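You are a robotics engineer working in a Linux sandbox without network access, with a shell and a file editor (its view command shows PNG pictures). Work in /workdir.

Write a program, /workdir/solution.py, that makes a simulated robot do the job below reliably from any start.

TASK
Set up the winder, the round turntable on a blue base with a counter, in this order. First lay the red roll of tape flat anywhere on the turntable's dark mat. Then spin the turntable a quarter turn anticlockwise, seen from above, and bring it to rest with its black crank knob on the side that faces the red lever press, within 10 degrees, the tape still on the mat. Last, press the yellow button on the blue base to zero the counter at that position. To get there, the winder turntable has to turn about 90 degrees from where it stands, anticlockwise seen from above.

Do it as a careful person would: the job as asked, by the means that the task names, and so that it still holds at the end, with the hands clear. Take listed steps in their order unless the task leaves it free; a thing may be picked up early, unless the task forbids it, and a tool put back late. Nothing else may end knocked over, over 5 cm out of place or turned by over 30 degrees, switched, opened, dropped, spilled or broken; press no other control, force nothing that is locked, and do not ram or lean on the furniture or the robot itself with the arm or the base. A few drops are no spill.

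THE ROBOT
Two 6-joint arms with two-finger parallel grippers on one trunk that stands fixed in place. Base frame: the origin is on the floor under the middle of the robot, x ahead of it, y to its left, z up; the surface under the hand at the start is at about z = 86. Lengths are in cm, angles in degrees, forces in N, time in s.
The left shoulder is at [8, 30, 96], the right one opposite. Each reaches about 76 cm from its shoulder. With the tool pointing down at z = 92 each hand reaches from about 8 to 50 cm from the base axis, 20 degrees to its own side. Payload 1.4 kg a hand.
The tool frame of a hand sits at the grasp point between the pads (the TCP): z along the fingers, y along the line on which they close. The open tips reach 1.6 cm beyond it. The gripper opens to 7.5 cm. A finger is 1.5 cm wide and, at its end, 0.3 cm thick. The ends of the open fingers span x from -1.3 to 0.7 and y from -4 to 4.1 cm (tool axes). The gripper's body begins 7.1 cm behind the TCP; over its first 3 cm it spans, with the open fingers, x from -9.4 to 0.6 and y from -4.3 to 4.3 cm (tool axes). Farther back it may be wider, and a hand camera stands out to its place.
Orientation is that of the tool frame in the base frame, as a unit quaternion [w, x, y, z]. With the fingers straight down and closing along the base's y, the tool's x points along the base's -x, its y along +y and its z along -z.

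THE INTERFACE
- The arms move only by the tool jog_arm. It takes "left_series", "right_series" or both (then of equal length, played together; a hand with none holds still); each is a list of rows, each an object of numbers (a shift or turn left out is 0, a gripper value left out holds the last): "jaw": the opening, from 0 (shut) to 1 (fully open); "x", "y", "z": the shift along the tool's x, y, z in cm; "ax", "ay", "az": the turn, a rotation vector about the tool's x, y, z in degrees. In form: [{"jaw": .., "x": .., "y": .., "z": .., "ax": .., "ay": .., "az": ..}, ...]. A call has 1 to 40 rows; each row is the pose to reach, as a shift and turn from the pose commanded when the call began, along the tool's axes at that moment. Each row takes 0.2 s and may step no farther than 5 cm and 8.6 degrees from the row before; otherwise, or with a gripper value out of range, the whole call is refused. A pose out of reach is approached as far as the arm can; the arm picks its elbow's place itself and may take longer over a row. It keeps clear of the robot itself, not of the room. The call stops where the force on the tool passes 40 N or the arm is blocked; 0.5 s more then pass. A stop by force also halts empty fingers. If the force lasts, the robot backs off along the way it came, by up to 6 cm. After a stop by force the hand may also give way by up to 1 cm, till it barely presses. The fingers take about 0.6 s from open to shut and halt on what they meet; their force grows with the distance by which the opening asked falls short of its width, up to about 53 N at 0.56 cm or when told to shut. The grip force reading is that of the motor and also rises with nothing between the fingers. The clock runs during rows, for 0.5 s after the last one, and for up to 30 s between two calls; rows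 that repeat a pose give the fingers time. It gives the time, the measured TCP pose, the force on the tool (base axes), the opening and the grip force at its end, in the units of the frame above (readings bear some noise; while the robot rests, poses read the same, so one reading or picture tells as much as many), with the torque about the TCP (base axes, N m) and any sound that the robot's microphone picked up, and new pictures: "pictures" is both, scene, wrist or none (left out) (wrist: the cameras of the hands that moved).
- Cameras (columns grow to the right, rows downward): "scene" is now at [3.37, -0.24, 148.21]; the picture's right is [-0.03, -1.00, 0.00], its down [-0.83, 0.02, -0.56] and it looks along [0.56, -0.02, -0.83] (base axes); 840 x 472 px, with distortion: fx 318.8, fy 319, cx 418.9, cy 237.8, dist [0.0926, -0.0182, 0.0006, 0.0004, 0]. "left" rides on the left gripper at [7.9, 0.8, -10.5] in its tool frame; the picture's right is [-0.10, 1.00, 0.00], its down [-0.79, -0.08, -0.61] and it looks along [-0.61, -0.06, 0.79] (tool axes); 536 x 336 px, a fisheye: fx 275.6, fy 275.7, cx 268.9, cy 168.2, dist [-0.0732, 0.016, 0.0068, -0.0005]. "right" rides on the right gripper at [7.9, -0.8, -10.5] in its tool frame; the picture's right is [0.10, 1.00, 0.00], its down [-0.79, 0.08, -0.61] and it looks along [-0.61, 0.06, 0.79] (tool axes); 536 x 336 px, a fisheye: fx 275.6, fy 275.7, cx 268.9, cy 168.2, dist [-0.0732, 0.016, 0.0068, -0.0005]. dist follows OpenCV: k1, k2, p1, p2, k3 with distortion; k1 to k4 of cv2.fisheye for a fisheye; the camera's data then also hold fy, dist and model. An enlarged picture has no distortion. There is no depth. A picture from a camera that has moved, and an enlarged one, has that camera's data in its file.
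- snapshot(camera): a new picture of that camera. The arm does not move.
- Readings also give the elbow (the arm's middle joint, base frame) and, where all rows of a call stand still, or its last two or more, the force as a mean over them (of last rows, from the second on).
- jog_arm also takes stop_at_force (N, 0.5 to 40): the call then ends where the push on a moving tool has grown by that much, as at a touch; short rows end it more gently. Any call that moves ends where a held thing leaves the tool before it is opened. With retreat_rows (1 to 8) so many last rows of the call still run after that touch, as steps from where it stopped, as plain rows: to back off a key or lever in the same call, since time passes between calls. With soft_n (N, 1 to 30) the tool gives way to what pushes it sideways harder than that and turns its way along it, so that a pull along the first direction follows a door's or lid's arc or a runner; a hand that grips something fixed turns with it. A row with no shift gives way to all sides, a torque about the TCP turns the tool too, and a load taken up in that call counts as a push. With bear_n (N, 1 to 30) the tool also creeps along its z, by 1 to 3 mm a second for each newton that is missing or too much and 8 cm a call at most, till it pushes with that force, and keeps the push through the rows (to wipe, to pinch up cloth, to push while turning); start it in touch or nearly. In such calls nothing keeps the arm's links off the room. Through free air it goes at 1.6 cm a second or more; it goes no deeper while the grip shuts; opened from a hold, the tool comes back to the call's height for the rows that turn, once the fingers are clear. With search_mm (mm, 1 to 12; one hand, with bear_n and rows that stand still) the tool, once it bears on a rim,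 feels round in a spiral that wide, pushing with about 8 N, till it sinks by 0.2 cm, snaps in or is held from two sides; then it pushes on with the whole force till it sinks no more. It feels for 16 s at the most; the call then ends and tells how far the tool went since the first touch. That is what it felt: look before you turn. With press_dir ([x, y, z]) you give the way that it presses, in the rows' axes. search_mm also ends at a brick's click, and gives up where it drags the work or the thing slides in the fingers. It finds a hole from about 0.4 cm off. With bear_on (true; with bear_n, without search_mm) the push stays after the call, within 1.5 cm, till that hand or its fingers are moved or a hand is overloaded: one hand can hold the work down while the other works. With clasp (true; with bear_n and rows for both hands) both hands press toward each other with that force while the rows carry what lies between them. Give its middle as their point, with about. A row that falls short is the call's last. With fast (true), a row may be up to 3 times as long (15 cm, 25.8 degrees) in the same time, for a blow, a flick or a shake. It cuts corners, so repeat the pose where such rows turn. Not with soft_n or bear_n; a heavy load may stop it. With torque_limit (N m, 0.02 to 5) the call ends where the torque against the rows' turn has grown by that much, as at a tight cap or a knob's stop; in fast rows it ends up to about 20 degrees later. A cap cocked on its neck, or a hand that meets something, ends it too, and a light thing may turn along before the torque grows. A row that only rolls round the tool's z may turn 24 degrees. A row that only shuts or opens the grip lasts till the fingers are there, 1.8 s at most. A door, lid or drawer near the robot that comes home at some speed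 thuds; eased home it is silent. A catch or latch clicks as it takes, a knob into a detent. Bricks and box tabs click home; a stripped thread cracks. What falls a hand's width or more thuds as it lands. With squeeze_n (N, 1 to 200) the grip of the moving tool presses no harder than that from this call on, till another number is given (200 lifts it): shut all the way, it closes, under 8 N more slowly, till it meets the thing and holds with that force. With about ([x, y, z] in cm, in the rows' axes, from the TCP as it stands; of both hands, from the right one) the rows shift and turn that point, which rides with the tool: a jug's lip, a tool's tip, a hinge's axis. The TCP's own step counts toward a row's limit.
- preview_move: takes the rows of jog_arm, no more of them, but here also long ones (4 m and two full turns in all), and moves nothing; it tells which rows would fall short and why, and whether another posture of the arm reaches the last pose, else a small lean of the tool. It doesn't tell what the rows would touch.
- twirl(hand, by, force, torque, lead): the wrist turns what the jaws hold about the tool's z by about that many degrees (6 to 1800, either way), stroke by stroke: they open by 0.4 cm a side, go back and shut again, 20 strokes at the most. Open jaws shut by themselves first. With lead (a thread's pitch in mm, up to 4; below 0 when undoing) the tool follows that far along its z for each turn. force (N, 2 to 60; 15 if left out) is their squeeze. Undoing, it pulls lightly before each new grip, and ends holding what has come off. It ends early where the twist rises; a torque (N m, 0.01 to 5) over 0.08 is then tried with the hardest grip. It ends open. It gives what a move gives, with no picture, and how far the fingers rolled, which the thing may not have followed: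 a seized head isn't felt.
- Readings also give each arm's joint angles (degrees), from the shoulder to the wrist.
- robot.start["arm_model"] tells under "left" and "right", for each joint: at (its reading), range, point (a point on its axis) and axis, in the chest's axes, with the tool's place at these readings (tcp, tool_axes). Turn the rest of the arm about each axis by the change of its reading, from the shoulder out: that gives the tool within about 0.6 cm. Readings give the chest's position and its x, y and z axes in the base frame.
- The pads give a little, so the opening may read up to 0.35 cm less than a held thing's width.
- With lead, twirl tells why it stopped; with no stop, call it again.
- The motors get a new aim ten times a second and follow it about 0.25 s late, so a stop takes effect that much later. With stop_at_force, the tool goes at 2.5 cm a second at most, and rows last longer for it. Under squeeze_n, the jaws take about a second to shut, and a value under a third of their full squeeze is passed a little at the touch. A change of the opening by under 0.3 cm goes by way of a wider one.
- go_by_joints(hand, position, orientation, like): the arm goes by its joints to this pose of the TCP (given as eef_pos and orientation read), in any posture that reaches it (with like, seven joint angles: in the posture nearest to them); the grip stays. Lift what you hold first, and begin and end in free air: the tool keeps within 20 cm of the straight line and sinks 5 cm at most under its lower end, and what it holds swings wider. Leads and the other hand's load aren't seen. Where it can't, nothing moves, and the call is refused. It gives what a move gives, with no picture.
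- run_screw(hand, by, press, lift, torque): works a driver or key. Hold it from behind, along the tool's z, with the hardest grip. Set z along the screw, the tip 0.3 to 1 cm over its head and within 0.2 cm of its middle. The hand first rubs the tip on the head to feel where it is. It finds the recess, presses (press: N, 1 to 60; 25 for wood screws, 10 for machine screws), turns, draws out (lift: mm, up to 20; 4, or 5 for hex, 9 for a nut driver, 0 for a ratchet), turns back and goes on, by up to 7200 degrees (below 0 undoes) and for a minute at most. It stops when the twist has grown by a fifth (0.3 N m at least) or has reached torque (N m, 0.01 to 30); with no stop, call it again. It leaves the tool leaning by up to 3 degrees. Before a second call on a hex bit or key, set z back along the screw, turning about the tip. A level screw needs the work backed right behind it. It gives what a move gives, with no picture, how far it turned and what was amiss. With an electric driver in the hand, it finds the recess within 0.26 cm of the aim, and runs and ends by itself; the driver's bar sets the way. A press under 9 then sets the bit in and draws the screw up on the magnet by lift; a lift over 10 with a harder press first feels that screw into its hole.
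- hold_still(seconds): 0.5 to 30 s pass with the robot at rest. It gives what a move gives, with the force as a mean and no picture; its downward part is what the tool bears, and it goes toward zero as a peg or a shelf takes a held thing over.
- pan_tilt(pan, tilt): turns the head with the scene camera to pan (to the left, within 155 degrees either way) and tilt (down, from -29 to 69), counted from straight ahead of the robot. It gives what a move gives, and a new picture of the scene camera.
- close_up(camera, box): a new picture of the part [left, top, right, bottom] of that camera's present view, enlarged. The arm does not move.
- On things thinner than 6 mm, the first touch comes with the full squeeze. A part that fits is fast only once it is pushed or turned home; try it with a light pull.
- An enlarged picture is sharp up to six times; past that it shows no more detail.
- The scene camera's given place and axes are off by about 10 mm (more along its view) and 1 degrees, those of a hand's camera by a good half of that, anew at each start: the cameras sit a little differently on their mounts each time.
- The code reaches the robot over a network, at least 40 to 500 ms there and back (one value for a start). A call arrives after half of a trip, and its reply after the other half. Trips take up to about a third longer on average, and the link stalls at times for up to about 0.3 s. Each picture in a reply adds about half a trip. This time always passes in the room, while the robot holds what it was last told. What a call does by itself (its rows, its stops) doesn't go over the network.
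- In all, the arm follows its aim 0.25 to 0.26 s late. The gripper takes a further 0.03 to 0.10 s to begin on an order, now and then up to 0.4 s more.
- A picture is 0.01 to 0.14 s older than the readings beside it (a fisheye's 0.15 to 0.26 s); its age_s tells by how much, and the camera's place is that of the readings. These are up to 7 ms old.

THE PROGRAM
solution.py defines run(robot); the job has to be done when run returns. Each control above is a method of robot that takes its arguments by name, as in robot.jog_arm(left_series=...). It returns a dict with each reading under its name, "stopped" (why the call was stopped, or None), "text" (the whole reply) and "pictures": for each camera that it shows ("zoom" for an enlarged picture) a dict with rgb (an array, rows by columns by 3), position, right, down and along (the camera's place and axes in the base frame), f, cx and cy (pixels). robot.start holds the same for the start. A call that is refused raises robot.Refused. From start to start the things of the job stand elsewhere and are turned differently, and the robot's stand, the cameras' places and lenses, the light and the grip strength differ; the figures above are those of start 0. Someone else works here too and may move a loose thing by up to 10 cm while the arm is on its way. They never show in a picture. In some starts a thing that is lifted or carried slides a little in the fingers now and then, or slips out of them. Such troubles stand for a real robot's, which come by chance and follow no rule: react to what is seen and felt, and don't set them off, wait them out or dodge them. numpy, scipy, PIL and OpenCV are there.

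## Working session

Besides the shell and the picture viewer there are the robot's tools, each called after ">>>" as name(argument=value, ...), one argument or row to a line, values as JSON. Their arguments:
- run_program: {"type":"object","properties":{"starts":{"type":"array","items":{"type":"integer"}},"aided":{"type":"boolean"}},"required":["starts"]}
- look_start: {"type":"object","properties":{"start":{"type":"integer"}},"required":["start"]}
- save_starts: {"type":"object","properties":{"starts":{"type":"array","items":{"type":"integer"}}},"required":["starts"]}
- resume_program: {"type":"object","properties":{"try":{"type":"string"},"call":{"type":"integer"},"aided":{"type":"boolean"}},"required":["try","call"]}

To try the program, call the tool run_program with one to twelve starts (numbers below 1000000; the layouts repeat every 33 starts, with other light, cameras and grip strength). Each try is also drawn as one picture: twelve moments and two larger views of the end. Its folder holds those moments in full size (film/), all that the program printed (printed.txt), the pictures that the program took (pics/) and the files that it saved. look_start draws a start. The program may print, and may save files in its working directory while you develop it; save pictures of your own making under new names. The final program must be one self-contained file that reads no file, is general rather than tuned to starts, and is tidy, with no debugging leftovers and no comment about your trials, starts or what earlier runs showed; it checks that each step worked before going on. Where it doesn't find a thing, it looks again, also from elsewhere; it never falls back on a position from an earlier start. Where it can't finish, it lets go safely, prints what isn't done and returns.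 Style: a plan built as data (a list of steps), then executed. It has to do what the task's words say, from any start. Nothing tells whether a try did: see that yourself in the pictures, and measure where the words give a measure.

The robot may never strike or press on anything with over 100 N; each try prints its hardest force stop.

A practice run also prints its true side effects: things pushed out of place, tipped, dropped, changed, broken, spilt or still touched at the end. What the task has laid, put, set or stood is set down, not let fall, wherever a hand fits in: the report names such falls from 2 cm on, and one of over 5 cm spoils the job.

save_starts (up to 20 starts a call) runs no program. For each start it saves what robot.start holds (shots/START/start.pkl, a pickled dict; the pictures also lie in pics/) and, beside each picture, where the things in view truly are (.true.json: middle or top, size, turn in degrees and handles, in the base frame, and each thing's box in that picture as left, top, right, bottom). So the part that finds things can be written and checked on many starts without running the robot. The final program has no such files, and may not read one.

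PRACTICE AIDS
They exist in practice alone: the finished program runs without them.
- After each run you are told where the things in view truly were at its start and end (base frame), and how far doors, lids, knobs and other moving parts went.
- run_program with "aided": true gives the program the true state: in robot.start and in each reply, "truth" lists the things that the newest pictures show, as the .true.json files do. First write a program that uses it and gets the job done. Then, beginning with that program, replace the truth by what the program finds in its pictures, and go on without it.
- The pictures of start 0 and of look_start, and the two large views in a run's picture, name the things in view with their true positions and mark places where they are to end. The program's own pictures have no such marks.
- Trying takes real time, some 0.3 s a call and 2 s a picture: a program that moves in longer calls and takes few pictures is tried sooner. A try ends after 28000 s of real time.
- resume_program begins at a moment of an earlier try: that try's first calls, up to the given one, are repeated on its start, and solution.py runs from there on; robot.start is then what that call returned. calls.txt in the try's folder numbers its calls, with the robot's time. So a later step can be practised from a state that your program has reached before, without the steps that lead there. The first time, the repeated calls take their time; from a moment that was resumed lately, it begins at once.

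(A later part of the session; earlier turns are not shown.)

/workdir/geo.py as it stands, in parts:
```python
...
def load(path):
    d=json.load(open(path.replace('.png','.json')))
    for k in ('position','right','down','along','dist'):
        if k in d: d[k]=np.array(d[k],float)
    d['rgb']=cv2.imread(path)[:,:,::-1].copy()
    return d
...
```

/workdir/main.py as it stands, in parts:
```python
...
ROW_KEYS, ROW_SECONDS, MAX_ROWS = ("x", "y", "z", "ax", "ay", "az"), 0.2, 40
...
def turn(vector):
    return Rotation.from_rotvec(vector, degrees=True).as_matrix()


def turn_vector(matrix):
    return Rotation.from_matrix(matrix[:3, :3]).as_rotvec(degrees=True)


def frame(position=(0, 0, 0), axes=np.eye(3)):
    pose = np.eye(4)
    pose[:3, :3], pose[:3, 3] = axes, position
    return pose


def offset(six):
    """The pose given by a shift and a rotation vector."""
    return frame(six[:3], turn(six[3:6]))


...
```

```bash
cd /workdir && cut -c1-230 runs/011_start5/notes.txt | head -150
```

```text
  #1 snapshot left
  #2 3.6 l 11 [39.48, 29.97, 94.86] F [0.3, -0.6, -1.3] w 7.5 el 81.4 
  #3 6.5 l 10 [26.16, 35.49, 103.88] F [1.0, -0.3, -0.4] w 7.5 el 111.8 
  #4 snapshot right
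  #5 10.4 r 11 [39.62, -30.24, 94.77] F [-0.4, -0.5, -2.5] w 7.5 el 81.9 
  #6 13.3 r 10 [26.3, -35.29, 103.83] F [2.3, -0.1, 1.8] w 7.5 el 111.6 
  #7 pan_tilt 0 48
  #8 close_up scene [407, 120, 566, 241]
inspect (array([ 75.99, -16.46,  91.3 ]), 0.5) knob 179.9 [0.95] tape [-25.19  31.65  -4.57] [ 0. -0.  1.] 40.4 [1. 1.] (0.7s)
  #9 20.3 r 15 [52.05, -21.36, 102.26] F [-0.6, -1.5, 0.0] w 7.5 el 101.1 
  #10 snapshot right
sight_winder [ 0.52 -0.56 -0.95 -1.19  5.66  0.85] [0.95 1.  ] [ 51.09 -21.81 100.23] head 11.9 lean 47.0 (0.1s)
  #11 22.6 r 3 [52.06, -21.35, 102.26] F [-2.8, -0.1, 0.0] w 7.5 el 101.0 
  #12 26.9 r 17 [47.42, 11.98, 95.81] F [-3.4, -5.5, -1.2] w 7.5 el 75.4 
  #13 snapshot right
sight_tape [0.95 1.  ] tape [49.93 15.31 87.21] (0.0s)
  #14 29.6 r 6 [48.56, 14.11, 93.56] F [-4.5, -5.0, -0.6] w 7.5 el 68.8 
  #15 snapshot right
sight_tape [0.95 1.  ] tape [49.9  15.26 87.22] (0.0s)
  #16 32.6 r 7 [50.07, 15.75, 91.66] F [-8.6, -10.4, 0.3] w 7.5 el 61.4 
  #17 35.1 r 8 [50.25, 16.03, 90.51] F [0.6, -0.6, 2.5] w 7.5 el 61.7 
lower [49.39 14.75 88.  ] head 45.9 lean 46.0 miss [0.11 0.01 0.59] tip [50.02 15.3  87.07] (0.0s)
  #18 37.4 r 3 [50.23, 16.03, 90.16] F [-2.7, -2.9, 0.9] w 6.06 el 62.2 
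  #19 41.0 r 13 [50.24, 15.88, 98.35] F [-3.3, -5.2, -1.2] w 6.06 el 45.5 
  #20 snapshot right
sight_held_tape [0.22 0.   1.39] (0.0s)
spot_on_mat [ 68.45 -14.09  93.38] head 14.3 lean 46.0 spot [-6.7   2.65  0.95] gap 2.0 (0.2s)
  #21 46.1 r 17 [55.46, -17.04, 99.13] F [-4.2, -0.2, -2.1] w 6.06 el 93.8 
  #22 snapshot right
sight_held_tape [ 0.18 -0.    1.53] (0.0s)
spot_on_mat [ 68.33 -14.12  93.44] head 14.3 lean 46.0 spot [-6.7   2.65  0.95] gap 2.1 (0.1s)
  #23 49.7 r 9 [62.17, -13.31, 99.0] F [-17.1, -0.6, 8.1] w 5.94 el 40.3 
  #24 54.4 r 19 [56.55, 14.49, 91.04] F [-5.7, -6.8, -0.5] w 5.95 el 55.5 
  #25 pan_tilt 0 48
  #26 close_up scene [412, 120, 578, 247]
  #27 pan_tilt 25 42
  #28 pan_tilt -25 42
  #29 pan_tilt 0 62
  #30 66.8 l 11 [19.18, 45.75, 103.46] F [-0.2, -1.5, -1.0] w 7.5 el 112.7 
  #31 74.3 r 33 [19.88, -47.01, 104.12] F [-0.3, 2.9, -3.1] w 5.95 el 114.4 
  #32 pan_tilt 0 48
  #33 pan_tilt 25 42
  #34 pan_tilt -25 42
  #35 pan_tilt 0 62
inspect (array([ 75.99, -16.46,  91.3 ]), 0.5) knob 136.2 [0.94] tape None [0.33 0.88] (2.0s)
  #36 90.0 r 31 [49.48, 14.88, 93.64] F [-6.2, -5.9, -2.5] w 5.95 el 64.1 
  #37 92.3 r 7 [50.02, 15.44, 91.19] F [-6.0, -4.9, -1.7] w 5.95 el 62.2 
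  #38 94.6 r 7 [50.45, 16.22, 90.37] F [-5.5, -5.7, -0.1] w 5.95 el 60.5 
lower [49.39 14.75 88.  ] head 45.9 lean 46.0 miss [0.32 0.19 0.44] tip [50.25 15.46 86.92] (0.0s)
  #39 96.7 r 6 [51.03, 16.62, 90.58] F [3.6, 4.3, 3.5] w 5.95 el 62.7 
press tip [50.92 15.97 87.1 ] aim [49.71 15.08 85.17] (0.0s)
  #40 98.4 r 3 [50.73, 16.38, 90.03] F [1.7, 1.6, 2.5] w 7.5 el 63.2 
  #41 101.1 r 9 [50.98, 16.53, 93.42] F [-6.5, -6.2, -3.1] w 7.5 el 56.7 
  #42 103.6 r 8 [51.15, 16.66, 98.76] F [-6.7, -6.8, -1.9] w 7.5 el 46.4 
  #43 110.0 r 27 [27.53, -35.46, 104.21] F [-0.3, 0.9, -1.8] w 7.5 el 113.9 
  #44 pan_tilt 0 48
  #45 close_up scene [403, 119, 566, 243]
inspect (array([ 75.99, -16.46,  91.3 ]), 0.5) knob 136.1 [0.9] tape [-24.73  32.03  -4.51] [0. 0. 1.] 40.5 [1. 1.] (0.6s)
  #46 116.9 r 15 [53.31, -20.71, 104.18] F [-4.2, -2.4, -1.5] w 7.5 el 102.6 
  #47 snapshot right
sight_winder [ 0.58 -0.57 -1.04 -1.27  5.65  0.68] [0.97 1.  ] [ 52.54 -21.14 101.93] head 10.5 lean 53.6 (0.1s)
  #48 119.1 r 3 [53.31, -20.7, 104.19] F [-4.0, -0.8, -1.0] w 7.5 el 102.6 
  #49 123.4 r 17 [47.92, 12.47, 96.22] F [-4.5, -4.6, -0.4] w 7.5 el 73.1 
  #50 snapshot right
sight_tape [0.95 1.  ] tape [50.5  15.68 87.1 ] (0.0s)
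  #51 126.1 r 6 [49.35, 14.56, 93.66] F [2.2, 3.0, 1.3] w 7.5 el 66.0 
  #52 snapshot right
sight_tape [0.93 1.  ] tape [50.49 15.67 87.16] (0.0s)
  #53 129.2 r 7 [50.95, 16.29, 91.8] F [-5.4, -5.8, -0.8] w 7.5 el 57.9 
  #54 131.7 r 8 [50.72, 16.37, 90.38] F [1.5, -0.2, 2.1] w 7.5 el 60.1 
lower [49.99 15.16 87.94] head 45.7 lean 46.0 miss [ 0.05 -0.05  0.41] tip [50.58 15.63 86.84] (0.0s)
  #55 134.0 r 3 [50.71, 16.33, 90.17] F [-4.6, -6.4, -0.1] w 6.01 el 60.2 
  #56 137.6 r 14 [50.79, 16.36, 98.52] F [-4.6, -4.8, -1.8] w 6.01 el 43.8 
  #57 snapshot right
sight_held_tape [0.18 0.   1.36] (0.0s)
spot_on_mat [ 68.15 -15.04  93.32] head 13.5 lean 46.0 spot [-7.    1.69  0.95] gap 2.6 (0.1s)
  #58 142.6 r 17 [55.39, -17.7, 98.45] F [-2.5, 0.1, -1.9] w 6.01 el 95.7 
  #59 snapshot right
sight_held_tape [0.21 0.   1.44] (0.0s)
spot_on_mat [ 68.12 -15.04  93.41] head 13.5 lean 46.0 spot [-7.    1.69  0.95] gap 2.7 (0.2s)
  #60 146.2 r 9 [67.45, -14.59, 98.86] F [-14.6, -3.9, -5.9] w 6.01 el 44.6 
  #61 148.5 r 7 [68.82, -14.34, 97.02] F [-8.1, -2.7, -2.9] w 6.01 el 41.0 
  #62 151.0 r 8 [69.5, -14.36, 95.5] F [9.0, 2.8, 3.3] w 6.0 el 43.6 
lower [ 68.12 -15.04  93.41] head 13.5 lean 46.0 miss [0.53 0.2  0.06] tip [ 69.39 -14.66  91.96] (0.0s)
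  #63 153.0 r 5 [69.62, -14.22, 95.46] F [7.7, 2.3, 4.3] w 6.0 el 46.5 
press tip [ 69.56 -14.51  91.91] aim [ 68.56 -14.94  90.58] (0.0s)
  #64 154.7 r 3 [69.48, -14.21, 95.14] F [5.5, 1.6, 2.9] w 7.5 el 46.9 
  #65 157.4 r 9 [69.54, -14.1, 99.32] F [-12.3, -4.9, -4.1] w 7.5 el 34.3 
  #66 163.4 r 25 [27.7, -35.48, 104.77] F [2.5, 1.7, 2.7] w 7.5 el 113.1 
  #67 pan_tilt 0 48
  #68 close_up scene [411, 121, 577, 247]
inspect (array([ 75.99, -16.46,  91.3 ]), 0.5) knob 136.1 [0.94] tape [-7.06  2.25  1.17] [-0.01 -0.    1.  ] 7.4 [1. 1.] (0.5s)
  #69 171.0 r 3 [27.61, -35.46, 104.69] F [1.6, -0.4, 0.7] w 0.0 el 113.2 
  #70 174.9 r 15 [53.07, -20.76, 104.23] F [-5.9, -2.6, -2.7] w 0.0 el 103.1 
  #71 snapshot right
sight_winder [ 0.59 -0.54 -1.01 -1.2   5.67  0.71] [0.96 1.  ] [ 52.31 -21.19 102.  ] head 10.5 lean 53.6 (0.1s)
stroke 133.8 [ 63.46 -11.7   92.63] head 10.9 lean 46.0 from 157.0 to -136.1 (1.1s)
  #72 179.6 r 10 [62.99, -11.29, 98.92] F [-6.9, -2.6, -1.9] w 0.0 el 65.8 
  #73 181.9 r 7 [63.93, -11.1, 96.23] F [-5.9, -1.9, 0.1] w 0.0 el 64.6 
  #74 184.4 r 8 [64.68, -11.14, 95.29] F [0.1, 0.5, 3.2] w 0.0 el 65.1 
lower [ 63.46 -11.7   92.63] head 10.9 lean 46.0 miss [0.38 0.15 0.66] tip [ 64.59 -11.4   91.78] (0.0s)
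  #75 186.7 r 7 [65.25, -10.35, 94.81] F [7.3, 3.1, 3.7] w 0.0 el 68.4 
press tip [ 65.27 -10.56  91.28] aim [ 63.78 -11.64  89.1 ] (0.0s)
  #76 192.8 r 26 [67.63, -24.95, 94.72] F [-7.6, 0.0, 0.3] w 0.0 el 70.8 
  #77 195.7 r 10 [68.04, -24.82, 98.45] F [3.0, 0.6, -0.2] w 0.0 el 63.2 
  #78 201.1 r 22 [27.53, -35.88, 104.67] F [1.5, 1.8, -0.8] w 0.0 el 113.2 
  #79 pan_tilt 0 48
  #80 close_up scene [411, 121, 577, 247]
inspect (array([ 75.99, -16.46,  91.3 ]), 0.5) knob 200.7 [0.94] tape [-5.21 -5.12  1.2 ] [-0.  0.  1.] 7.3 [0.9 1. ] (0.5s)
  #81 205.3 r 3 [27.52, -35.89, 104.66] F [2.7, 1.6, 1.6] w 0.0 el 113.2 
  #82 209.2 r 15 [53.26, -20.72, 104.23] F [-2.5, -1.6, -0.1] w 0.0 el 102.5 
  #83 snapshot right
sight_winder [ 0.58 -0.59 -1.05 -1.28  5.65  0.69] [0.94 1.  ] [ 52.49 -21.12 101.98] head 10.6 lean 53.5 (0.0s)
stroke 69.3 [ 63.56 -11.46  92.63] head 10.9 lean 46.0 from 155.8 to -135.0 (0.4s)
  #84 213.1 r 10 [63.16, -11.0, 98.83] F [-7.4, -1.9, -1.7] w 0.0 el 64.6 
  #85 215.3 r 7 [64.04, -10.95, 96.17] F [-6.5, -1.4, -1.2] w 0.0 el 63.9 
  #86 217.7 r 7 [64.78, -10.68, 95.3] F [-1.7, 0.4, 0.8] w 0.0 el 63.8 
lower [ 63.56 -11.46  92.63] head 10.9 lean 46.0 miss [0.37 0.34 0.64] tip [ 64.68 -10.97  91.76] (0.0s)
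  #87 220.0 r 7 [65.22, -10.1, 94.75] F [5.3, 3.2, 4.5] w 0.0 el 67.8 
press tip [ 65.23 -10.34  91.19] aim [ 63.88 -11.4   89.1 ] (0.0s)
  #88 226.3 r 27 [67.64, -25.0, 94.71] F [-7.0, -0.1, 0.9] w 0.0 el 70.5 
  #89 229.2 r 10 [67.81, -24.81, 98.13] F [-4.9, -0.1, -2.0] w 0.0 el 64.0 
  #90 234.6 r 22 [27.71, -35.59, 104.92] F [1.7, 2.4, 1.4] w 0.0 el 112.3 
  #91 pan_tilt 0 48
  #92 close_up scene [403, 119, 566, 243]
inspect (array([ 75.99, -16.46,  91.3 ]), 0.5) knob 266.8 [0.67] tape [ 2.56 -6.56  1.15] [-0.01 -0.    1.  ] 7.0 [1. 1.] (0.4s)
  #93 238.7 r 3 [27.7, -35.59, 104.91] F [0.7, 0.6, 1.5] w 0.0 el 112.3 
  #94 242.6 r 15 [53.13, -20.82, 104.0] F [-3.6, -0.6, -1.1] w 0.0 el 103.2 
  #95 snapshot right
sight_winder [ 0.59 -0.55 -1.04 -1.29  5.61  0.61] [0.91 1.  ] [ 52.35 -21.26 101.77] head 10.2 lean 53.5 (0.1s)
  #96 245.6 r 7 [58.78, -19.91, 97.34] F [-5.4, -0.6, -1.3] w 0.0 el 83.5 
  #97 snapshot right
sight_winder [ 0.54 -0.31 -0.89 -1.5   5.6   0.42] [0.81 1.  ] [ 57.75 -20.07  95.53] head 10.9 lean 42.0 (0.0s)
  #98 248.6 r 7 [59.79, -19.83, 94.89] F [-4.3, -1.0, -0.7] w 0.0 el 82.2 
  #99 251.2 r 8 [60.66, -20.1, 93.79] F [-0.7, 0.7, 1.7] w 0.0 el 82.4 
lower [ 59.18 -20.25  91.65] head 10.4 lean 40.0 miss [0.5  0.04 0.42] tip [ 60.27 -20.1   90.49] (0.0s)
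  #100 snapshot right
  #101 253.8 r 6 [60.66, -19.94, 93.21] F [2.4, 1.3, 5.2] w 0.0 el 84.9  heard: click, click, click
press tip [ 60.31 -19.93  89.89] aim [ 59.4  -20.21  88.35] (0.0s)
  #102 snapshot right
  #103 256.1 r 4 [60.72, -19.89, 93.19] F [2.9, 0.2, 6.6] w 0.0 el 86.1 
press tip [ 60.41 -19.88  89.86] aim [ 59.26 -20.23  87.65] (0.0s)
  #104 snapshot right
  #105 259.9 r 11 [60.95, -19.85, 96.78] F [0.5, 0.6, -1.8] w 0.0 el 78.9 
  #106 264.7 r 19 [27.45, -36.04, 104.51] F [1.2, 0.4, 0.1] w 0.0 el 113.7 
  #107 pan_tilt 0 48
  #108 close_up scene [403, 119, 567, 243]
inspect (array([ 75.99, -16.46,  91.3 ]), 0.5) knob 266.8 [0.65] tape [ 2.55 -6.56  1.16] [-0.01 -0.    1.  ] 7.0 [1. 1.] (0.4s)
```

```bash
cd /workdir && grep -v '^  #' runs/011_start17/notes.txt | cut -c1-230; echo; cat runs/011_start17/printed.txt; echo ----; grep -v '^  #' runs/011_start15/notes.txt | cut -c1-230; cat runs/011_start15/printed.txt
```

```text
inspect (array([77.76, -7.7 , 91.3 ]), -0.7) knob 179.9 [0.94] tape [-44.24  27.04  -4.85] [-0.01  0.01  1.  ] 51.8 [0.95 1.  ] (0.5s)
sight_winder [-0.88 -0.12  0.42  1.01 -3.17 -3.9 ] [0.92 0.74] [ 54.48 -15.5  103.17] head 15.7 lean 55.6 (0.1s)
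inspect (array([77.76, -7.7 , 91.3 ]), -0.7) knob 179.9 [0.94] tape [-44.27  27.04  -4.8 ] [-0.01  0.01  1.  ] 51.9 [1. 1.] (0.4s)
sight_winder [-0.87 -0.11  0.44  0.85 -3.22 -3.94] [0.93 1.  ] [ 54.59 -15.1  102.15] head 16.7 lean 52.2 (0.1s)
inspect (array([77.76, -7.7 , 91.3 ]), -0.7) knob 179.9 [0.96] tape [-44.24  27.06  -4.85] [-0.01  0.01  1.  ] 51.9 [1. 1.] (0.5s)
sight_winder [-0.88 -0.13  0.46  0.84 -3.2  -3.95] [0.92 1.  ] [ 54.57 -15.09 102.14] head 16.7 lean 52.3 (0.1s)
inspect (array([77.76, -7.7 , 91.3 ]), -0.7) knob 179.9 [0.96] tape [-44.25  27.05  -4.82] [-0.01  0.01  1.  ] 51.9 [0.98 1.  ] (0.5s)
sight_winder [-0.89 -0.12  0.43  0.87 -3.21 -3.96] [0.92 1.  ] [ 54.63 -15.07 102.07] head 17.0 lean 52.4 (0.1s)
inspect (array([77.76, -7.7 , 91.3 ]), -0.7) knob 179.9 [0.92] tape [-44.24  27.06  -4.84] [-0.01  0.01  1.  ] 51.9 [0.98 1.  ] (0.6s)
sight_winder [-0.89 -0.13  0.44  0.85 -3.21 -3.96] [0.92 1.  ] [ 54.62 -15.13 102.26] head 16.6 lean 52.5 (0.1s)
inspect (array([77.76, -7.7 , 91.3 ]), -0.7) knob 179.9 [0.94] tape [-44.27  27.04  -4.79] [-0.01  0.01  1.  ] 51.9 [1. 1.] (0.6s)
sight_winder [-0.85 -0.12  0.4   0.81 -3.27 -3.88] [0.92 1.  ] [ 54.57 -15.08 102.07] head 16.5 lean 52.3 (0.1s)
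sight_tape [1. 1.] tape [33.2  19.43 87.25] (0.0s)
sight_tape [1. 1.] tape [33.14 19.43 87.29] (0.0s)
lower [32.79 18.8  88.07] head 61.2 lean 46.0 miss [0.05 0.09 0.08] tip [33.18 19.51 86.61] (0.0s)
sight_held_tape [0.55 0.   0.97] (0.0s)
spot_on_mat [ 73.32 -13.99  93.19] head 23.5 lean 62.0 spot [-3.82 -6.1   0.95] gap 2.4 (0.2s)
sight_held_tape [ 0.67 -0.    0.95] (0.0s)
spot_on_mat [ 74.2  -14.36  93.27] head 12.9 lean 64.0 spot [-2.93 -6.57  0.95] gap 1.8 (0.2s)
lower [ 74.2  -14.36  93.27] head 12.9 lean 64.0 miss [0.34 0.06 1.63] tip [ 75.71 -14.03  93.7 ] (0.0s)
press tip [ 76.14 -13.86  93.82] aim [ 75.08 -14.16  90.73] (0.0s)
inspect (array([77.76, -7.7 , 91.3 ]), -0.7) knob 181.5 [0.94] tape [-3.19 -6.61  1.21] [-0.01 -0.    1.  ] 7.3 [1. 1.] (0.5s)
sight_winder [-0.85 -0.14  0.42  0.81 -3.24 -3.9 ] [0.93 1.  ] [ 54.61 -15.09 102.13] head 16.7 lean 52.2 (0.1s)
stroke 88.5 [65.52 -2.15 92.55] head 17.3 lean 52.0 from 153.7 to -117.8 (0.6s)
lower [65.52 -2.15 92.55] head 17.3 lean 52.0 miss [0.17 0.15 0.46] tip [66.54 -1.74 91.56] (0.0s)
press tip [66.89 -1.06 91.43] aim [65.97 -2.01 89.1 ] (0.0s)
inspect (array([77.76, -7.7 , 91.3 ]), -0.7) knob 267.4 [0.86] tape [ 6.3  -3.41  1.1 ] [-0.01 -0.    1.  ] 7.2 [0.75 0.88] (0.5s)
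sight_winder [-0.84 -0.12  0.44  0.78 -3.19 -3.89] [0.91 1.  ] [ 54.45 -15.07 102.24] head 16.6 lean 52.4 (0.1s)
sight_winder [-0.7  -0.12  0.34  0.85 -3.21 -3.83] [0.74 1.  ] [ 59.54 -11.92  95.34] head 18.5 lean 40.9 (0.1s)
lower [ 60.91 -11.25  91.65] head 18.9 lean 40.0 miss [ 0.09 -0.05  0.2 ] tip [ 61.53 -11.12  90.26] (0.0s)
press tip [ 61.78 -11.07  89.92] aim [ 61.11 -11.18  88.35] (0.0s)
press tip [ 61.91 -11.05  89.9 ] aim [ 60.98 -11.22  87.65] (0.0s)
inspect (array([77.76, -7.7 , 91.3 ]), -0.7) knob 267.4 [0.88] tape [ 6.32 -3.41  1.08] [-0.01 -0.    1.  ] 7.2 [0.75 0.88] (0.6s)

While trying to lay the tape flat on the mat: the right hand cannot get at the tape.
While trying to lay the tape flat on the mat: the right hand cannot get at the tape.
While trying to lay the tape flat on the mat: the right hand cannot get at the tape.
While trying to lay the tape flat on the mat: the right hand cannot get at the tape.
While trying to lay the tape flat on the mat: the right hand cannot get at the tape.
Done.
----
inspect (array([76.92, 14.02, 91.3 ]), 0.5) knob 180.0 [0.96] tape [-21.84  -0.69  -4.54] [-0.02 -0.    1.  ] 21.8 [1. 1.] (0.7s)
sight_winder [ 0.16  0.81 -0.35 -1.46  2.81 -0.37] [0.91 1.  ] [ 53.04  20.75 101.25] head -10.2 lean 49.9 (0.1s)
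sight_tape [1. 1.] tape [54.69 13.09 86.99] (0.1s)
sight_tape [1. 1.] tape [54.67 13.12 87.01] (0.1s)
lower [53.99 13.36 87.79] head -19.1 lean 46.0 miss [ 0.   -0.02 -0.  ] tip [54.67 13.11 86.25] (0.0s)
sight_held_tape [1.03 0.   1.75] (0.0s)
spot_on_mat [69.07 13.78 94.16] head -14.4 lean 50.0 spot [-7.19 -0.35  0.95] gap 2.2 (0.3s)
sight_held_tape [ 1.03 -0.    1.75] (0.0s)
spot_on_mat [69.08 13.78 94.16] head -14.4 lean 50.0 spot [-7.19 -0.35  0.95] gap 2.2 (0.3s)
lower [69.08 13.78 94.16] head -14.4 lean 50.0 miss [-0.08  0.06  0.33] tip [69.78 13.63 93.02] (0.0s)
press tip [70.35 13.34 92.75] aim [69.62 13.64 91.39] (0.0s)
inspect (array([76.92, 14.02, 91.3 ]), 0.5) knob 200.1 [0.92] tape [-6.72 -0.8   1.07] [-0.01 -0.    1.  ] 6.8 [0.91 1.  ] (0.4s)
sight_winder [ 0.58 -0.8  -0.63 -3.88  3.01 -0.72] [0.78 0.88] [ 53.75  18.77 101.73] head -8.7 lean 52.4 (0.1s)
stroke 69.9 [67.59 23.64 92.63] head -12.7 lean 46.0 from 131.8 to -158.3 (0.5s)
lower [67.59 23.64 92.63] head -12.7 lean 46.0 miss [ 0.16 -0.08  0.44] tip [68.47 23.39 91.54] (0.0s)
press tip [69.26 23.79 91.07] aim [67.9  23.57 89.1 ] (0.0s)
inspect (array([76.92, 14.02, 91.3 ]), 0.5) knob 261.7 [0.46] tape [-2.25 -6.4   1.23] [-0.01 -0.    1.  ] 6.8 [1. 1.] (0.5s)
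sight_winder [ 0.16  0.7  -0.44 -1.58  2.98 -0.68] [0.87 1.  ] [ 52.84  20.33 102.34] head -15.3 lean 52.7 (0.1s)
stroke 8.3 [63.97 17.89 92.63] head -12.7 lean 46.0 from 162.6 to 170.9 (0.6s)
lower [63.97 17.89 92.63] head -12.7 lean 46.0 miss [ 0.09 -0.02  0.2 ] tip [64.75 17.7  91.3 ] (0.0s)
press tip [65.25 17.63 91.21] aim [64.28 17.82 89.1 ] (0.0s)
inspect (array([76.92, 14.02, 91.3 ]), 0.5) knob 269.1 [0.75] tape [-1.4  -6.6   1.23] [-0.01 -0.    1.  ] 6.7 [1. 1.] (0.4s)
sight_winder [ 0.14  0.78 -0.39 -1.53  2.79 -0.43] [0.86 1.  ] [ 53.48  19.72 102.21] head -12.1 lean 53.0 (0.1s)
sight_winder [ 0.23  0.72 -0.38 -1.62  2.6  -0.49] [0.78 1.  ] [58.97 11.34 95.6 ] head -18.9 lean 40.8 (0.0s)
lower [60.14 10.62 91.65] head -19.7 lean 40.0 miss [ 0.27 -0.03  0.26] tip [60.95 10.41 90.31] (0.0s)
press tip [60.96 10.45 89.99] aim [60.34 10.55 88.35] (0.0s)
press tip [60.98 10.46 89.91] aim [60.21 10.6  87.65] (0.0s)
inspect (array([76.92, 14.02, 91.3 ]), 0.5) knob 269.1 [0.73] tape [-1.36 -6.59  1.2 ] [-0.01 -0.    1.  ] 6.7 [1. 1.] (0.4s)
Done.
```

```bash
cd /workdir && cut -c1-260 runs/011_start7/notes.txt | sed -n 20,60p; echo; cut -c1-260 runs/011_start25/notes.txt | sed -n 14,140p
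```

```text
  #16 30.9 l 7 [33.3, 6.64, 89.32] F [-1.7, 2.4, 1.2] w 7.49 el 140.3 
  #17 32.9 l 6 [33.84, 6.23, 88.33] F [-2.7, 2.7, -0.4] w 7.49 el 140.1 
lower [33.69  5.78 87.84] head -41.2 lean 46.0 miss [-0.04  0.11 -0.02] tip [34.18  5.43 86.29] (0.0s)
  #18 35.1 l 3 [34.0, 6.1, 88.39] F [-0.6, 2.4, 0.2] w 6.11 el 140.0 
  #19 38.6 l 13 [33.76, 6.36, 95.89] F [-0.1, 0.4, -2.3] w 6.11 el 127.8 
  #20 snapshot left
sight_held_tape [ 0.09 -0.    1.15] (0.0s)
spot_on_mat [72.59  8.56 92.9 ] head -17.8 lean 60.0 spot [-3.43  6.33  0.95] gap 2.0 (0.3s)
  #21 43.0 l 14 [59.21, 13.28, 97.43] F [-5.2, 1.5, -1.2] w 6.11 el 97.1 
  #22 snapshot left
sight_held_tape [ 0.24 -0.    1.27] (0.0s)
spot_on_mat [72.56  8.56 93.09] head -17.8 lean 60.0 spot [-3.43  6.33  0.95] gap 2.0 (0.3s)
  #23 46.4 l 9 [71.34, 9.53, 97.5] F [-10.0, 3.3, -3.5] w 6.11 el 40.5 
  #24 48.6 l 7 [72.14, 9.2, 94.93] F [-9.2, 2.8, -1.4] w 6.11 el 37.2 
  #25 50.9 l 7 [73.15, 8.93, 94.5] F [-5.2, 1.2, -0.7] w 6.11 el 32.0 
lower [72.56  8.56 93.09] head -17.8 lean 60.0 miss [ 0.33 -0.12  0.8 ] tip [73.92  8.11 92.6 ] (0.0s)
  #26 52.9 l 6 [73.37, 8.91, 94.59] F [8.0, -2.7, 3.1] w 6.11 el 40.3 
press tip [74.22  8.07 92.72] aim [73.33  8.32 90.48] (0.0s)
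  #27 55.0 l 3 [73.41, 8.89, 94.78] F [0.8, -0.4, 0.2] w 7.49 el 40.5  left hand out of reach, approached as far as the arm can: row 1 (row 1: the arm is stretched; short by 0.0 cm and 4.0 degrees)
  #28 57.9 l 10 [72.76, 9.11, 97.22] F [-0.7, 0.9, -2.2] w 7.49 el 47.6 
  #29 64.3 l 28 [26.35, 36.58, 100.72] F [3.2, 3.6, 3.4] w 7.49 el 123.3 
  #30 pan_tilt 0 48
  #31 close_up scene [351, 143, 479, 241]
inspect (array([76.92,  1.93, 91.3 ]), -0.0) knob 180.2 [0.94] tape [-2.94  5.51  1.15] [-0.01 -0.    1.  ] 6.2 [1. 1.] (0.5s)
  #32 71.7 l 3 [26.19, 36.57, 100.66] F [0.7, 2.4, 0.6] w 0.0 el 123.4 
  #33 76.2 l 18 [54.62, 11.36, 102.65] F [-1.7, 1.1, -0.7] w 0.0 el 88.6 
  #34 snapshot left
sight_winder [ 0.51 -1.19  0.5  -1.14  3.45 -0.86] [0.69 1.  ] [ 54.5   10.71 102.52] head -21.2 lean 50.9 (0.1s)
stroke 89.8 [71.05 13.97 92.58] head -21.6 lean 50.0 from 113.5 to -156.7 (0.6s)
  #35 80.4 l 11 [69.68, 15.35, 96.4] F [-9.7, 2.2, -2.9] w 0.0 el 41.7 
  #36 82.7 l 7 [70.65, 14.81, 94.18] F [-8.6, 2.1, -1.8] w 0.0 el 37.7 
  #37 84.9 l 7 [71.24, 14.71, 93.38] F [-7.2, 1.5, -0.3] w 0.0 el 36.5 
lower [71.05 13.97 92.58] head -21.6 lean 50.0 miss [0.05 0.1  0.67] tip [71.88 13.76 91.78] (0.0s)
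  #38 87.2 l 7 [72.1, 14.89, 93.31] F [7.6, -1.0, 3.9] w 0.0 el 44.5 
press tip [72.89 13.92 91.72] aim [71.44 13.82 89.1 ] (0.0s)
  #39 94.9 l 34 [64.98, -2.16, 93.35] F [-6.8, 5.1, 1.0] w 0.0 el 48.5 
  #40 97.9 l 11 [64.84, -2.18, 96.96] F [-1.0, 1.3, 0.0] w 0.0 el 39.2 
  #41 104.2 l 27 [26.65, 36.57, 102.96] F [1.4, -0.3, -0.1] w 0.0 el 115.3 
  #42 pan_tilt 0 48
  #43 close_up scene [345, 143, 472, 241]
inspect (array([76.92,  1.93, 91.3 ]), -0.0) knob 267.2 [0.78] tape [-5.97 -2.4   1.22] [-0.01 -0.    1.  ] 6.4 [1. 1.] (0.5s)

  #12 22.4 r 7 [52.85, -24.37, 92.39] F [1.6, 1.1, 1.0] w 7.5 el 101.5 
  #13 snapshot right
sight_tape [1. 1.] tape [ 55.06 -24.17  86.94] (0.0s)
  #14 24.7 r 6 [54.35, -24.54, 89.28] F [-3.9, 0.2, -0.3] w 7.5 el 100.3 
  #15 snapshot right
sight_tape [1. 1.] tape [ 55.04 -24.11  86.98] (0.1s)
  #16 27.3 r 7 [56.52, -24.3, 87.46] F [-4.2, -0.8, -0.1] w 7.5 el 95.9 
  #17 29.4 r 7 [57.38, -24.26, 86.13] F [-5.4, 0.6, 1.0] w 7.5 el 94.5 
lower [ 54.33 -24.19  87.76] head 6.9 lean 46.0 miss [ 0.06  0.03 -0.05] tip [ 55.09 -24.08  86.18] (0.0s)
  #18 31.5 r 3 [57.65, -24.24, 86.32] F [-4.5, -0.5, 0.0] w 5.98 el 93.9 
  #19 34.8 r 13 [57.34, -24.21, 93.25] F [-0.3, 0.2, -2.1] w 5.98 el 83.4 
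  #20 snapshot right
sight_held_tape [0.47 0.   1.27] (0.0s)
spot_on_mat [ 71.08 -17.12  93.2 ] head 1.0 lean 66.0 spot [-7.69 -0.3   0.95] gap 1.1 (0.4s)
  #21 37.9 r 8 [60.22, -17.39, 94.81] F [1.5, -0.7, 0.7] w 5.98 el 96.6 
  #22 snapshot right
sight_held_tape [ 0.37 -0.    1.24] (0.0s)
spot_on_mat [ 71.21 -18.18  93.12] head 0.1 lean 64.0 spot [-7.58 -1.37  0.95] gap 1.2 (0.4s)
  #23 41.5 r 8 [69.81, -17.08, 92.82] F [3.3, 4.5, 7.0] w 5.95 el 36.0 
  #24 43.0 r 4 [70.66, -16.89, 94.56] F [-1.3, 1.7, 2.5] w 5.95 el 37.5 
  #25 44.7 r 11 [70.35, -17.88, 96.33] F [-7.4, -3.9, -2.0] w 5.94 el 73.2 stopped in row 5 (right hand): the force on the tool passed its limit at 40 N (the readings are from after the stop); the commanded pose is now the measured one stops so far: 1, the har
  #26 pan_tilt 0 48
  #27 close_up scene [209, 81, 369, 191]
  #28 pan_tilt 25 42
  #29 close_up scene [560, 180, 792, 334]
  #30 pan_tilt -25 42
  #31 close_up scene [0, 172, 198, 320]
  #32 pan_tilt 0 62
  #33 close_up scene [415, 0, 601, 116]
  #34 56.3 l 11 [19.45, 45.92, 103.68] F [-0.2, -0.9, -2.0] w 7.5 el 112.0  stops so far: 1, the hardest at 40 N
  #35 62.0 r 25 [23.13, -44.53, 103.27] F [-0.5, 1.1, -2.2] w 5.94 el 106.2  stops so far: 1, the hardest at 40 N
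  #36 pan_tilt 0 48
  #37 close_up scene [411, 104, 578, 229]
  #38 pan_tilt 25 42
  #39 pan_tilt -25 42
  #40 pan_tilt 0 62
inspect (array([ 79.74, -16.82,  91.3 ]), -0.1) knob 185.8 [0.96] tape None [0.37 0.81] (2.3s)
  #41 74.6 r 19 [55.11, -24.79, 89.7] F [-4.4, -0.9, -1.0] w 5.94 el 95.3  stops so far: 1, the hardest at 40 N
  #42 76.7 r 7 [56.75, -24.54, 88.1] F [-8.4, -1.3, 1.5] w 5.94 el 94.1  stops so far: 1, the hardest at 40 N
  #43 79.2 r 9 [58.66, -24.21, 87.74] F [-4.7, -1.3, 2.9] w 5.94 el 93.5  stops so far: 1, the hardest at 40 N
lower [ 54.33 -24.19  87.76] head 6.9 lean 46.0 miss [1.29 0.07 1.64] tip [ 56.41 -24.04  87.92] (0.0s)
  #44 81.0 r 5 [58.91, -24.24, 87.57] F [2.0, 0.3, 4.5] w 5.94 el 94.9  stops so far: 1, the hardest at 40 N
press tip [ 56.68 -24.07  87.81] aim [ 54.79 -24.14  84.93] (0.0s)
  #45 82.5 r 3 [57.76, -24.34, 86.29] F [0.0, 0.4, 2.1] w 7.5 el 95.5  stops so far: 1, the hardest at 40 N
  #46 85.0 r 9 [57.5, -24.39, 89.17] F [0.2, -0.1, -2.6] w 7.5 el 90.0  stops so far: 1, the hardest at 40 N
  #47 87.3 r 8 [57.44, -24.54, 93.71] F [-0.1, 0.2, -2.0] w 7.5 el 80.5  stops so far: 1, the hardest at 40 N
  #48 91.3 r 16 [29.46, -34.92, 103.2] F [2.9, 0.4, 1.3] w 7.5 el 103.9  stops so far: 1, the hardest at 40 N
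  #49 pan_tilt 0 48
  #50 close_up scene [411, 103, 578, 229]
inspect (array([ 79.74, -16.82,  91.3 ]), -0.1) knob 185.8 [0.93] tape [-21.77  -7.14  -4.59] [-0.01 -0.01  1.  ] 22.9 [1. 1.] (0.5s)
  #51 97.5 r 16 [58.98, -21.46, 100.51] F [-5.0, -0.6, -1.4] w 7.5 el 72.8  stops so far: 1, the hardest at 40 N
  #52 snapshot right
sight_winder [-4.43 -0.05  0.71 -0.81 -5.64 -2.91] [0.94 1.  ] [ 55.89 -21.29 102.17] head 9.8 lean 51.1 (0.1s)
  #53 99.2 r 3 [58.99, -21.45, 100.52] F [-5.2, -0.6, -2.0] w 7.5 el 72.8  stops so far: 1, the hardest at 40 N
  #54 101.3 r 7 [55.19, -24.64, 91.86] F [4.9, 1.1, 1.4] w 7.5 el 92.5  stops so far: 1, the hardest at 40 N
  #55 snapshot right
sight_tape [1. 1.] tape [ 57.5  -24.24  86.93] (0.1s)
  #56 103.6 r 6 [56.74, -24.65, 89.55] F [-4.3, 1.2, -0.2] w 7.5 el 91.2  stops so far: 1, the hardest at 40 N
  #57 snapshot right
sight_tape [1. 1.] tape [ 57.49 -24.21  86.94] (0.1s)
  #58 106.1 r 7 [58.8, -24.39, 87.58] F [-5.5, 0.0, -0.1] w 7.5 el 86.5  stops so far: 1, the hardest at 40 N
  #59 108.4 r 8 [59.7, -24.33, 86.31] F [-5.4, 0.1, 0.2] w 7.5 el 84.7  stops so far: 1, the hardest at 40 N
lower [ 56.77 -24.29  87.72] head 6.4 lean 46.0 miss [-0.01  0.06  0.07] tip [ 57.44 -24.15  86.24] (0.0s)
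  #60 110.6 r 3 [59.79, -24.33, 86.25] F [-4.6, -0.2, -0.1] w 5.95 el 84.5  stops so far: 1, the hardest at 40 N
  #61 113.9 r 13 [59.55, -24.35, 93.4] F [-0.9, 0.0, -2.4] w 5.95 el 71.1  stops so far: 1, the hardest at 40 N
  #62 snapshot right
sight_held_tape [0.   0.   1.19] (0.0s)
spot_on_mat [ 70.98 -17.12  92.77] head 1.0 lean 64.0 spot [-7.69 -0.3   0.95] gap 1.3 (0.4s)
  #63 116.9 r 8 [60.09, -17.3, 93.95] F [4.1, 0.6, -0.3] w 5.95 el 93.9  stops so far: 1, the hardest at 40 N
  #64 snapshot right
sight_held_tape [0.07 0.   1.51] (0.0s)
spot_on_mat [ 70.88 -18.4   93.02] head 10.1 lean 62.0 spot [-7.58 -1.37  0.95] gap 1.4 (0.4s)
  #65 120.4 r 10 [68.41, -18.99, 90.45] F [0.5, 1.3, 4.8] w 5.95 el 34.4  stops so far: 1, the hardest at 40 N
  #66 122.8 r 8 [70.18, -18.73, 96.72] F [5.9, 0.8, 0.0] w 5.95 el 41.1  stops so far: 1, the hardest at 40 N
  #67 pan_tilt 0 48
  #68 close_up scene [411, 101, 577, 226]
  #69 pan_tilt 25 42
  #70 pan_tilt -25 42
  #71 pan_tilt 0 62
  #72 131.5 l 3 [19.5, 46.01, 103.73] F [-0.6, -0.8, -0.5] w 7.5 el 111.8  stops so far: 1, the hardest at 40 N
  #73 137.2 r 25 [22.87, -44.7, 102.02] F [1.4, 1.3, -2.4] w 5.95 el 110.7  stops so far: 1, the hardest at 40 N
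  #74 pan_tilt 0 48
  #75 pan_tilt 25 42
  #76 pan_tilt -25 42
inspect (array([ 79.74, -16.82,  91.3 ]), -0.1) knob 185.8 [0.6] tape [-54.36 -40.25  -3.55] [ 0.11 -0.15  0.98] 67.6 [0.61 0.81] (1.5s)
  #77 147.8 r 21 [59.02, -21.79, 101.24] F [-2.7, -1.4, -0.3] w 5.95 el 76.8  stops so far: 1, the hardest at 40 N
  #78 snapshot right
sight_winder [-4.41 -0.04  0.71 -0.83 -5.66 -2.97] [0.94 0.79] [ 55.88 -21.65 102.95] head 9.3 lean 54.2 (0.1s)
  #79 149.7 r 3 [59.04, -21.8, 101.25] F [-5.2, -0.2, -1.1] w 7.5 el 76.7  heard: thud stops so far: 1, the hardest at 40 N
  #80 155.0 r 22 [25.94, -51.08, 92.99] F [1.0, 1.2, 2.8] w 7.5 el 141.1  stops so far: 1, the hardest at 40 N
  #81 snapshot right
sight_tape SETBACK the right camera does not show the tape lying where it was None None
  #82 156.8 r 4 [26.0, -51.08, 93.96] F [0.2, 1.0, -2.2] w 7.5 el 140.1  stops so far: 1, the hardest at 40 N
  #83 160.3 r 14 [28.97, -35.18, 102.49] F [-0.2, -2.4, -0.3] w 7.5 el 109.1  stops so far: 1, the hardest at 40 N
  #84 pan_tilt 0 48
  #85 close_up scene [411, 104, 578, 230]
inspect (array([ 79.74, -16.82,  91.3 ]), -0.1) knob 185.8 [0.93] tape [-22.72  -4.61  -4.53] [-0.02 -0.01  1.  ] 23.2 [1. 1.] (0.5s)
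  #86 166.7 r 16 [58.99, -21.84, 101.49] F [-5.5, -0.8, -2.0] w 7.5 el 77.0  stops so far: 1, the hardest at 40 N
  #87 snapshot right
sight_winder [-4.43 -0.04  0.75 -0.85 -5.66 -2.89] [0.94 0.63] [ 55.81 -21.69 103.23] head 9.0 lean 54.5 (0.1s)
  #88 168.4 r 3 [58.99, -21.83, 101.5] F [-5.8, -2.4, -1.8] w 7.5 el 77.0  stops so far: 1, the hardest at 40 N
  #89 170.6 r 7 [54.83, -22.68, 92.51] F [3.3, 1.1, 0.3] w 7.5 el 96.4  stops so far: 1, the hardest at 40 N
  #90 snapshot right
sight_tape [1. 1.] tape [ 56.67 -21.71  86.95] (0.0s)
  #91 172.9 r 6 [56.57, -22.6, 90.39] F [-4.8, 0.1, -0.6] w 7.5 el 94.4  stops so far: 1, the hardest at 40 N
  #92 snapshot right
sight_tape [1. 1.] tape [ 56.66 -21.69  86.94] (0.0s)
  #93 175.4 r 7 [58.84, -22.21, 88.51] F [-4.9, -1.3, 0.3] w 7.5 el 89.1  stops so far: 1, the hardest at 40 N
  #94 178.1 r 10 [59.63, -21.99, 86.79] F [0.7, 0.3, 1.2] w 7.5 el 89.8  stops so far: 1, the hardest at 40 N
lower [ 55.95 -21.8   87.72] head 9.3 lean 46.0 miss [ 0.69 -0.01  0.69] tip [ 57.42 -21.69  86.92] (0.0s)
  #95 180.2 r 3 [59.61, -22.04, 86.64] F [-1.1, 0.5, 1.6] w 6.0 el 89.9  stops so far: 1, the hardest at 40 N
  #96 183.7 r 14 [59.72, -22.17, 94.22] F [-0.1, 0.5, -2.4] w 6.0 el 80.4  stops so far: 1, the hardest at 40 N
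  #97 snapshot right
sight_held_tape [1.07 0.   1.26] (0.0s)
spot_on_mat [ 71.34 -17.12  93.74] head 1.0 lean 66.0 spot [-7.69 -0.3   0.95] gap 1.1 (0.3s)
  #98 186.5 r 7 [60.86, -17.84, 95.9] F [5.2, 1.0, 0.5] w 6.0 el 95.8  stops so far: 1, the hardest at 40 N
  #99 snapshot right
sight_held_tape [1.07 0.   1.02] (0.0s)
spot_on_mat [ 70.81 -17.22  93.66] head 11.2 lean 64.0 spot [-8.49 -0.34  0.95] gap 1.5 (0.5s)
  #100 190.1 r 10 [72.92, -17.84, 97.15] F [6.1, 1.4, 2.0] w 6.0 el 41.2  stops so far: 1, the hardest at 40 N
  #101 192.3 r 7 [73.99, -17.63, 94.72] F [-4.6, -0.4, 0.9] w 6.0 el 37.1  stops so far: 1, the hardest at 40 N
  #102 195.0 r 10 [74.28, -17.5, 92.58] F [0.4, 0.7, 1.2] w 6.0 el 40.9  stops so far: 1, the hardest at 40 N
lower [ 70.81 -17.22  93.66] head 11.2 lean 64.0 miss [ 0.15 -0.12  0.94] tip [ 72.14 -17.12  93.42] (0.0s)
  #103 196.4 r 3 [74.29, -17.65, 92.44] F [7.7, 2.2, 2.6] w 6.0 el 41.0  stops so far: 1, the hardest at 40 N
press tip [ 72.15 -17.27  93.27] aim [ 71.69 -17.05  91.13] (0.0s)
  #104 197.9 r 3 [74.27, -17.64, 92.4] F [2.0, 0.7, 0.8] w 7.5 el 41.1  stops so far: 1, the hardest at 40 N
  #105 200.6 r 10 [74.47, -17.73, 96.48] F [13.7, 2.6, 1.5] w 7.5 el 30.1  stops so far: 1, the hardest at 40 N
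```

```bash
cd /workdir && cat > t10.py <<'EOF'
import pickle,sys,numpy as np
from main import *
np.set_printoptions(precision=2,suppress=True,linewidth=170)
log=pickle.load(open(sys.argv[1],'rb')); side=sys.argv[2]; mode=sys.argv[3]
def rd(r):
    w,*xyz=r[side+'_orientation']; return frame(r[side+'_eef_pos'],Rotation.from_quat([*xyz,w]).as_matrix())
aim=rd(log[0][2])
for i,(n,k,r) in enumerate(log):
    if n=='jog_arm' and side+'_series' in k:
        row=k[side+'_series'][-1]
        aim=aim@offset(np.array([row.get(q,0.) for q in ROW_KEYS]))
        R=rd(r)
        flag='out of reach' in r['text']
        if i>=int(sys.argv[4]) and i<=int(sys.argv[5]): print(i,'lag',R[:3,3]-aim[:3,3],turn_vector(inv(aim)@R),flag, r['stopped'])
        if r['stopped'] or (flag and mode=='A'): aim=R
        if flag and mode=='B':
            aim=aim@frame(axes=turn([0,float(sys.argv[6]),0]))
EOF
python3 t10.py runs/011_start7/log.pkl left N 3 45; echo; python3 t10.py runs/011_start7/log.pkl left A 26 45; python3 - <<'EOF'
import pickle
log=pickle.load(open('/workdir/runs/011_start7/log.pkl','rb'))
print(log[27][2]['text']); print(log[27][2].keys())
EOF
grep -c "out of reach" runs/*/notes.txt
```

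```text
3 lag [ 0.29 -0.08  0.07] [-0.01 -0.52  0.04] False None
9 lag [-0.32  0.46  0.04] [-0.46  0.48 -0.42] False None
11 lag [-0.32  0.45  0.05] [-0.46  0.48 -0.42] False None
12 lag [ 0.1   0.1  -0.07] [ 0.17  0.35 -0.26] False None
14 lag [-0.23  0.3  -0.14] [-0.06  0.56 -0.18] False None
16 lag [-0.36  0.32 -0.23] [ 0.01  0.58 -0.06] False None
17 lag [-0.4   0.43 -0.25] [ 0.01  0.58 -0.06] False None
18 lag [-0.24  0.3  -0.19] [-0.09  0.32 -0.09] False None
19 lag [-0.24  0.26 -0.75] [ 0.16  0.87 -0.09] False None
21 lag [-0.32 -0.05 -0.07] [0.28 0.06 0.33] False None
23 lag [-0.06  0.02  0.3 ] [ 0.31 -0.13  0.21] False None
24 lag [-0.4   0.06  0.03] [0.33 0.71 0.24] False None
25 lag [-0.09 -0.05  0.84] [ 0.2  -0.64  0.18] False None
26 lag [ 0.79 -0.22  2.19] [ 0.05 -3.48  0.28] False None
27 lag [ 0.83 -0.24  2.38] [ 0.02 -3.89  0.34] True None
28 lag [-0.41  0.14 -1.36] [-0.06 -2.64  0.18] False None
29 lag [-0.33  0.46 -3.3 ] [ 1.53 -3.87 -0.34] False None
32 lag [-0.49  0.45 -3.36] [ 1.71 -3.74 -0.5 ] False None
33 lag [-0.92  0.47 -1.11] [-0.33 -3.74  0.38] False None
35 lag [-0.14  0.32  0.23] [ 0.02 -4.8   1.12] False None
36 lag [-0.12  0.19  0.39] [ 0.18 -4.31  0.99] False None
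37 lag [0.02 0.28 1.1 ] [-0.15 -4.89  1.07] False None
38 lag [1.65 0.2  2.71] [-1.44 -8.93  1.61] False None
39 lag [ 1.06 -0.    2.44] [-0.17 -8.28  0.45] False None
40 lag [-0.34  0.14 -0.33] [-0.12 -3.93  0.79] False None
41 lag [-0.57  0.46 -3.71] [ 1.39 -3.32 -0.78] False None
44 lag [-0.57  0.47 -3.69] [ 1.4  -3.43 -0.78] False None
45 lag [-0.83  0.57 -1.08] [-0.44 -3.37  0.32] False None

26 lag [ 0.79 -0.22  2.19] [ 0.05 -3.48  0.28] False None
27 lag [ 0.83 -0.24  2.38] [ 0.02 -3.89  0.34] True None
28 lag [-0.83  0.27 -3.77] [-0.08  1.25 -0.16] False None
29 lag [-0.61  0.35 -2.17] [-0.22 -0.45  0.29] False None
32 lag [-0.77  0.34 -2.23] [-0.05 -0.31  0.13] False None
33 lag [-1.05  0.45 -2.32] [-0.21  0.12 -0.19] False None
35 lag [-0.76  0.48 -1.86] [ 0.15 -0.94  0.52] False None
36 lag [-0.89  0.4  -1.78] [ 0.31 -0.46  0.39] False None
37 lag [-0.84  0.51 -1.1 ] [-0.02 -1.03  0.48] False None
38 lag [0.67 0.47 0.55] [-1.31 -5.07  1.06] False None
39 lag [0.17 0.23 0.42] [-0.08 -4.42 -0.15] False None
40 lag [-0.81  0.27 -2.41] [-0.09 -0.07  0.19] False None
41 lag [-0.68  0.31 -2.61] [-0.4   0.09 -0.13] False None
44 lag [-0.68  0.32 -2.59] [-0.39 -0.02 -0.13] False None
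45 lag [-0.99  0.56 -2.27] [-0.35  0.49 -0.26] False None
t: 55.0
left_eef_pos: [73.41, 8.89, 94.78]
left_orientation: [0.535, 0.145, 0.828, -0.085]
left_contact_force: [0.8, -0.4, 0.2]
left_mean force: [-0.48, 0.12, -0.25]
left_torque: [-0.03, 0.02, -0.04]
left_width: 7.49
left_finger_force: 0.1
left_joint angles: [17.1, 62.3, 0.0, 40.5, 11.6, 88.3, -1.7]
left_elbow: [30.28, 22.51, 108.32]
left hand out of reach, approached as far as the arm can: row 1 (row 1: the arm is stretched; short by 0.0 cm and 4.0 degrees)
right_eef_pos: [26.31, -35.5, 103.65]
right_orientation: [0.216, 0.128, 0.968, -0.03]
right_contact_force: [1.5, -0.7, 1.7]
right_mean force: [1.34, -0.15, 1.16]
right_torque: [0.01, 0.0, -0.01]
right_width: 7.49
right_finger_force: 0.2
right_joint angles: [-15.0, -25.3, 0.0, 112.0, 68.1, 90.2, 0.0]
right_elbow: [-3.01, -27.6, 119.91]
left joints allow a turn about the tool's z of: [110.0, -120.0]
chest position: [0.01, -0.01, 96.01]
chest axes: [[1.0, 0.0, 0.0], [0.0, 1.0, 0.0], [0.0, 0.0, 1.0]]
head pan, tilt: [0.1, 48.0]
dict_keys(['stopped', 'text', 't', 'left_eef_pos', 'left_orientation', 'left_contact_force', 'left_mean force', 'left_torque', 'left_width', 'left_finger_force', 'left_joint angles', 'left_elbow', 'left hand out of reach, approached as far as the arm can', 'right_eef_pos', 'right_orientation', 'right_contact_force', 'right_mean force', 'right_torque', 'right_width', 'right_finger_force', 'right_joint angles', 'right_elbow', "left joints allow a turn about the tool's z of", 'chest position', 'chest axes', 'head pan, tilt', 'pictures'])
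runs/006_start3/notes.txt:0
runs/007_start3/notes.txt:5
runs/008_start3/notes.txt:0
runs/010_start2/notes.txt:0
runs/011_start0/notes.txt:0
runs/011_start15/notes.txt:0
runs/011_start17/notes.txt:0
runs/011_start21/notes.txt:0
runs/011_start25/notes.txt:0
runs/011_start4/notes.txt:0
runs/011_start5/notes.txt:0
runs/011_start7/notes.txt:1
```

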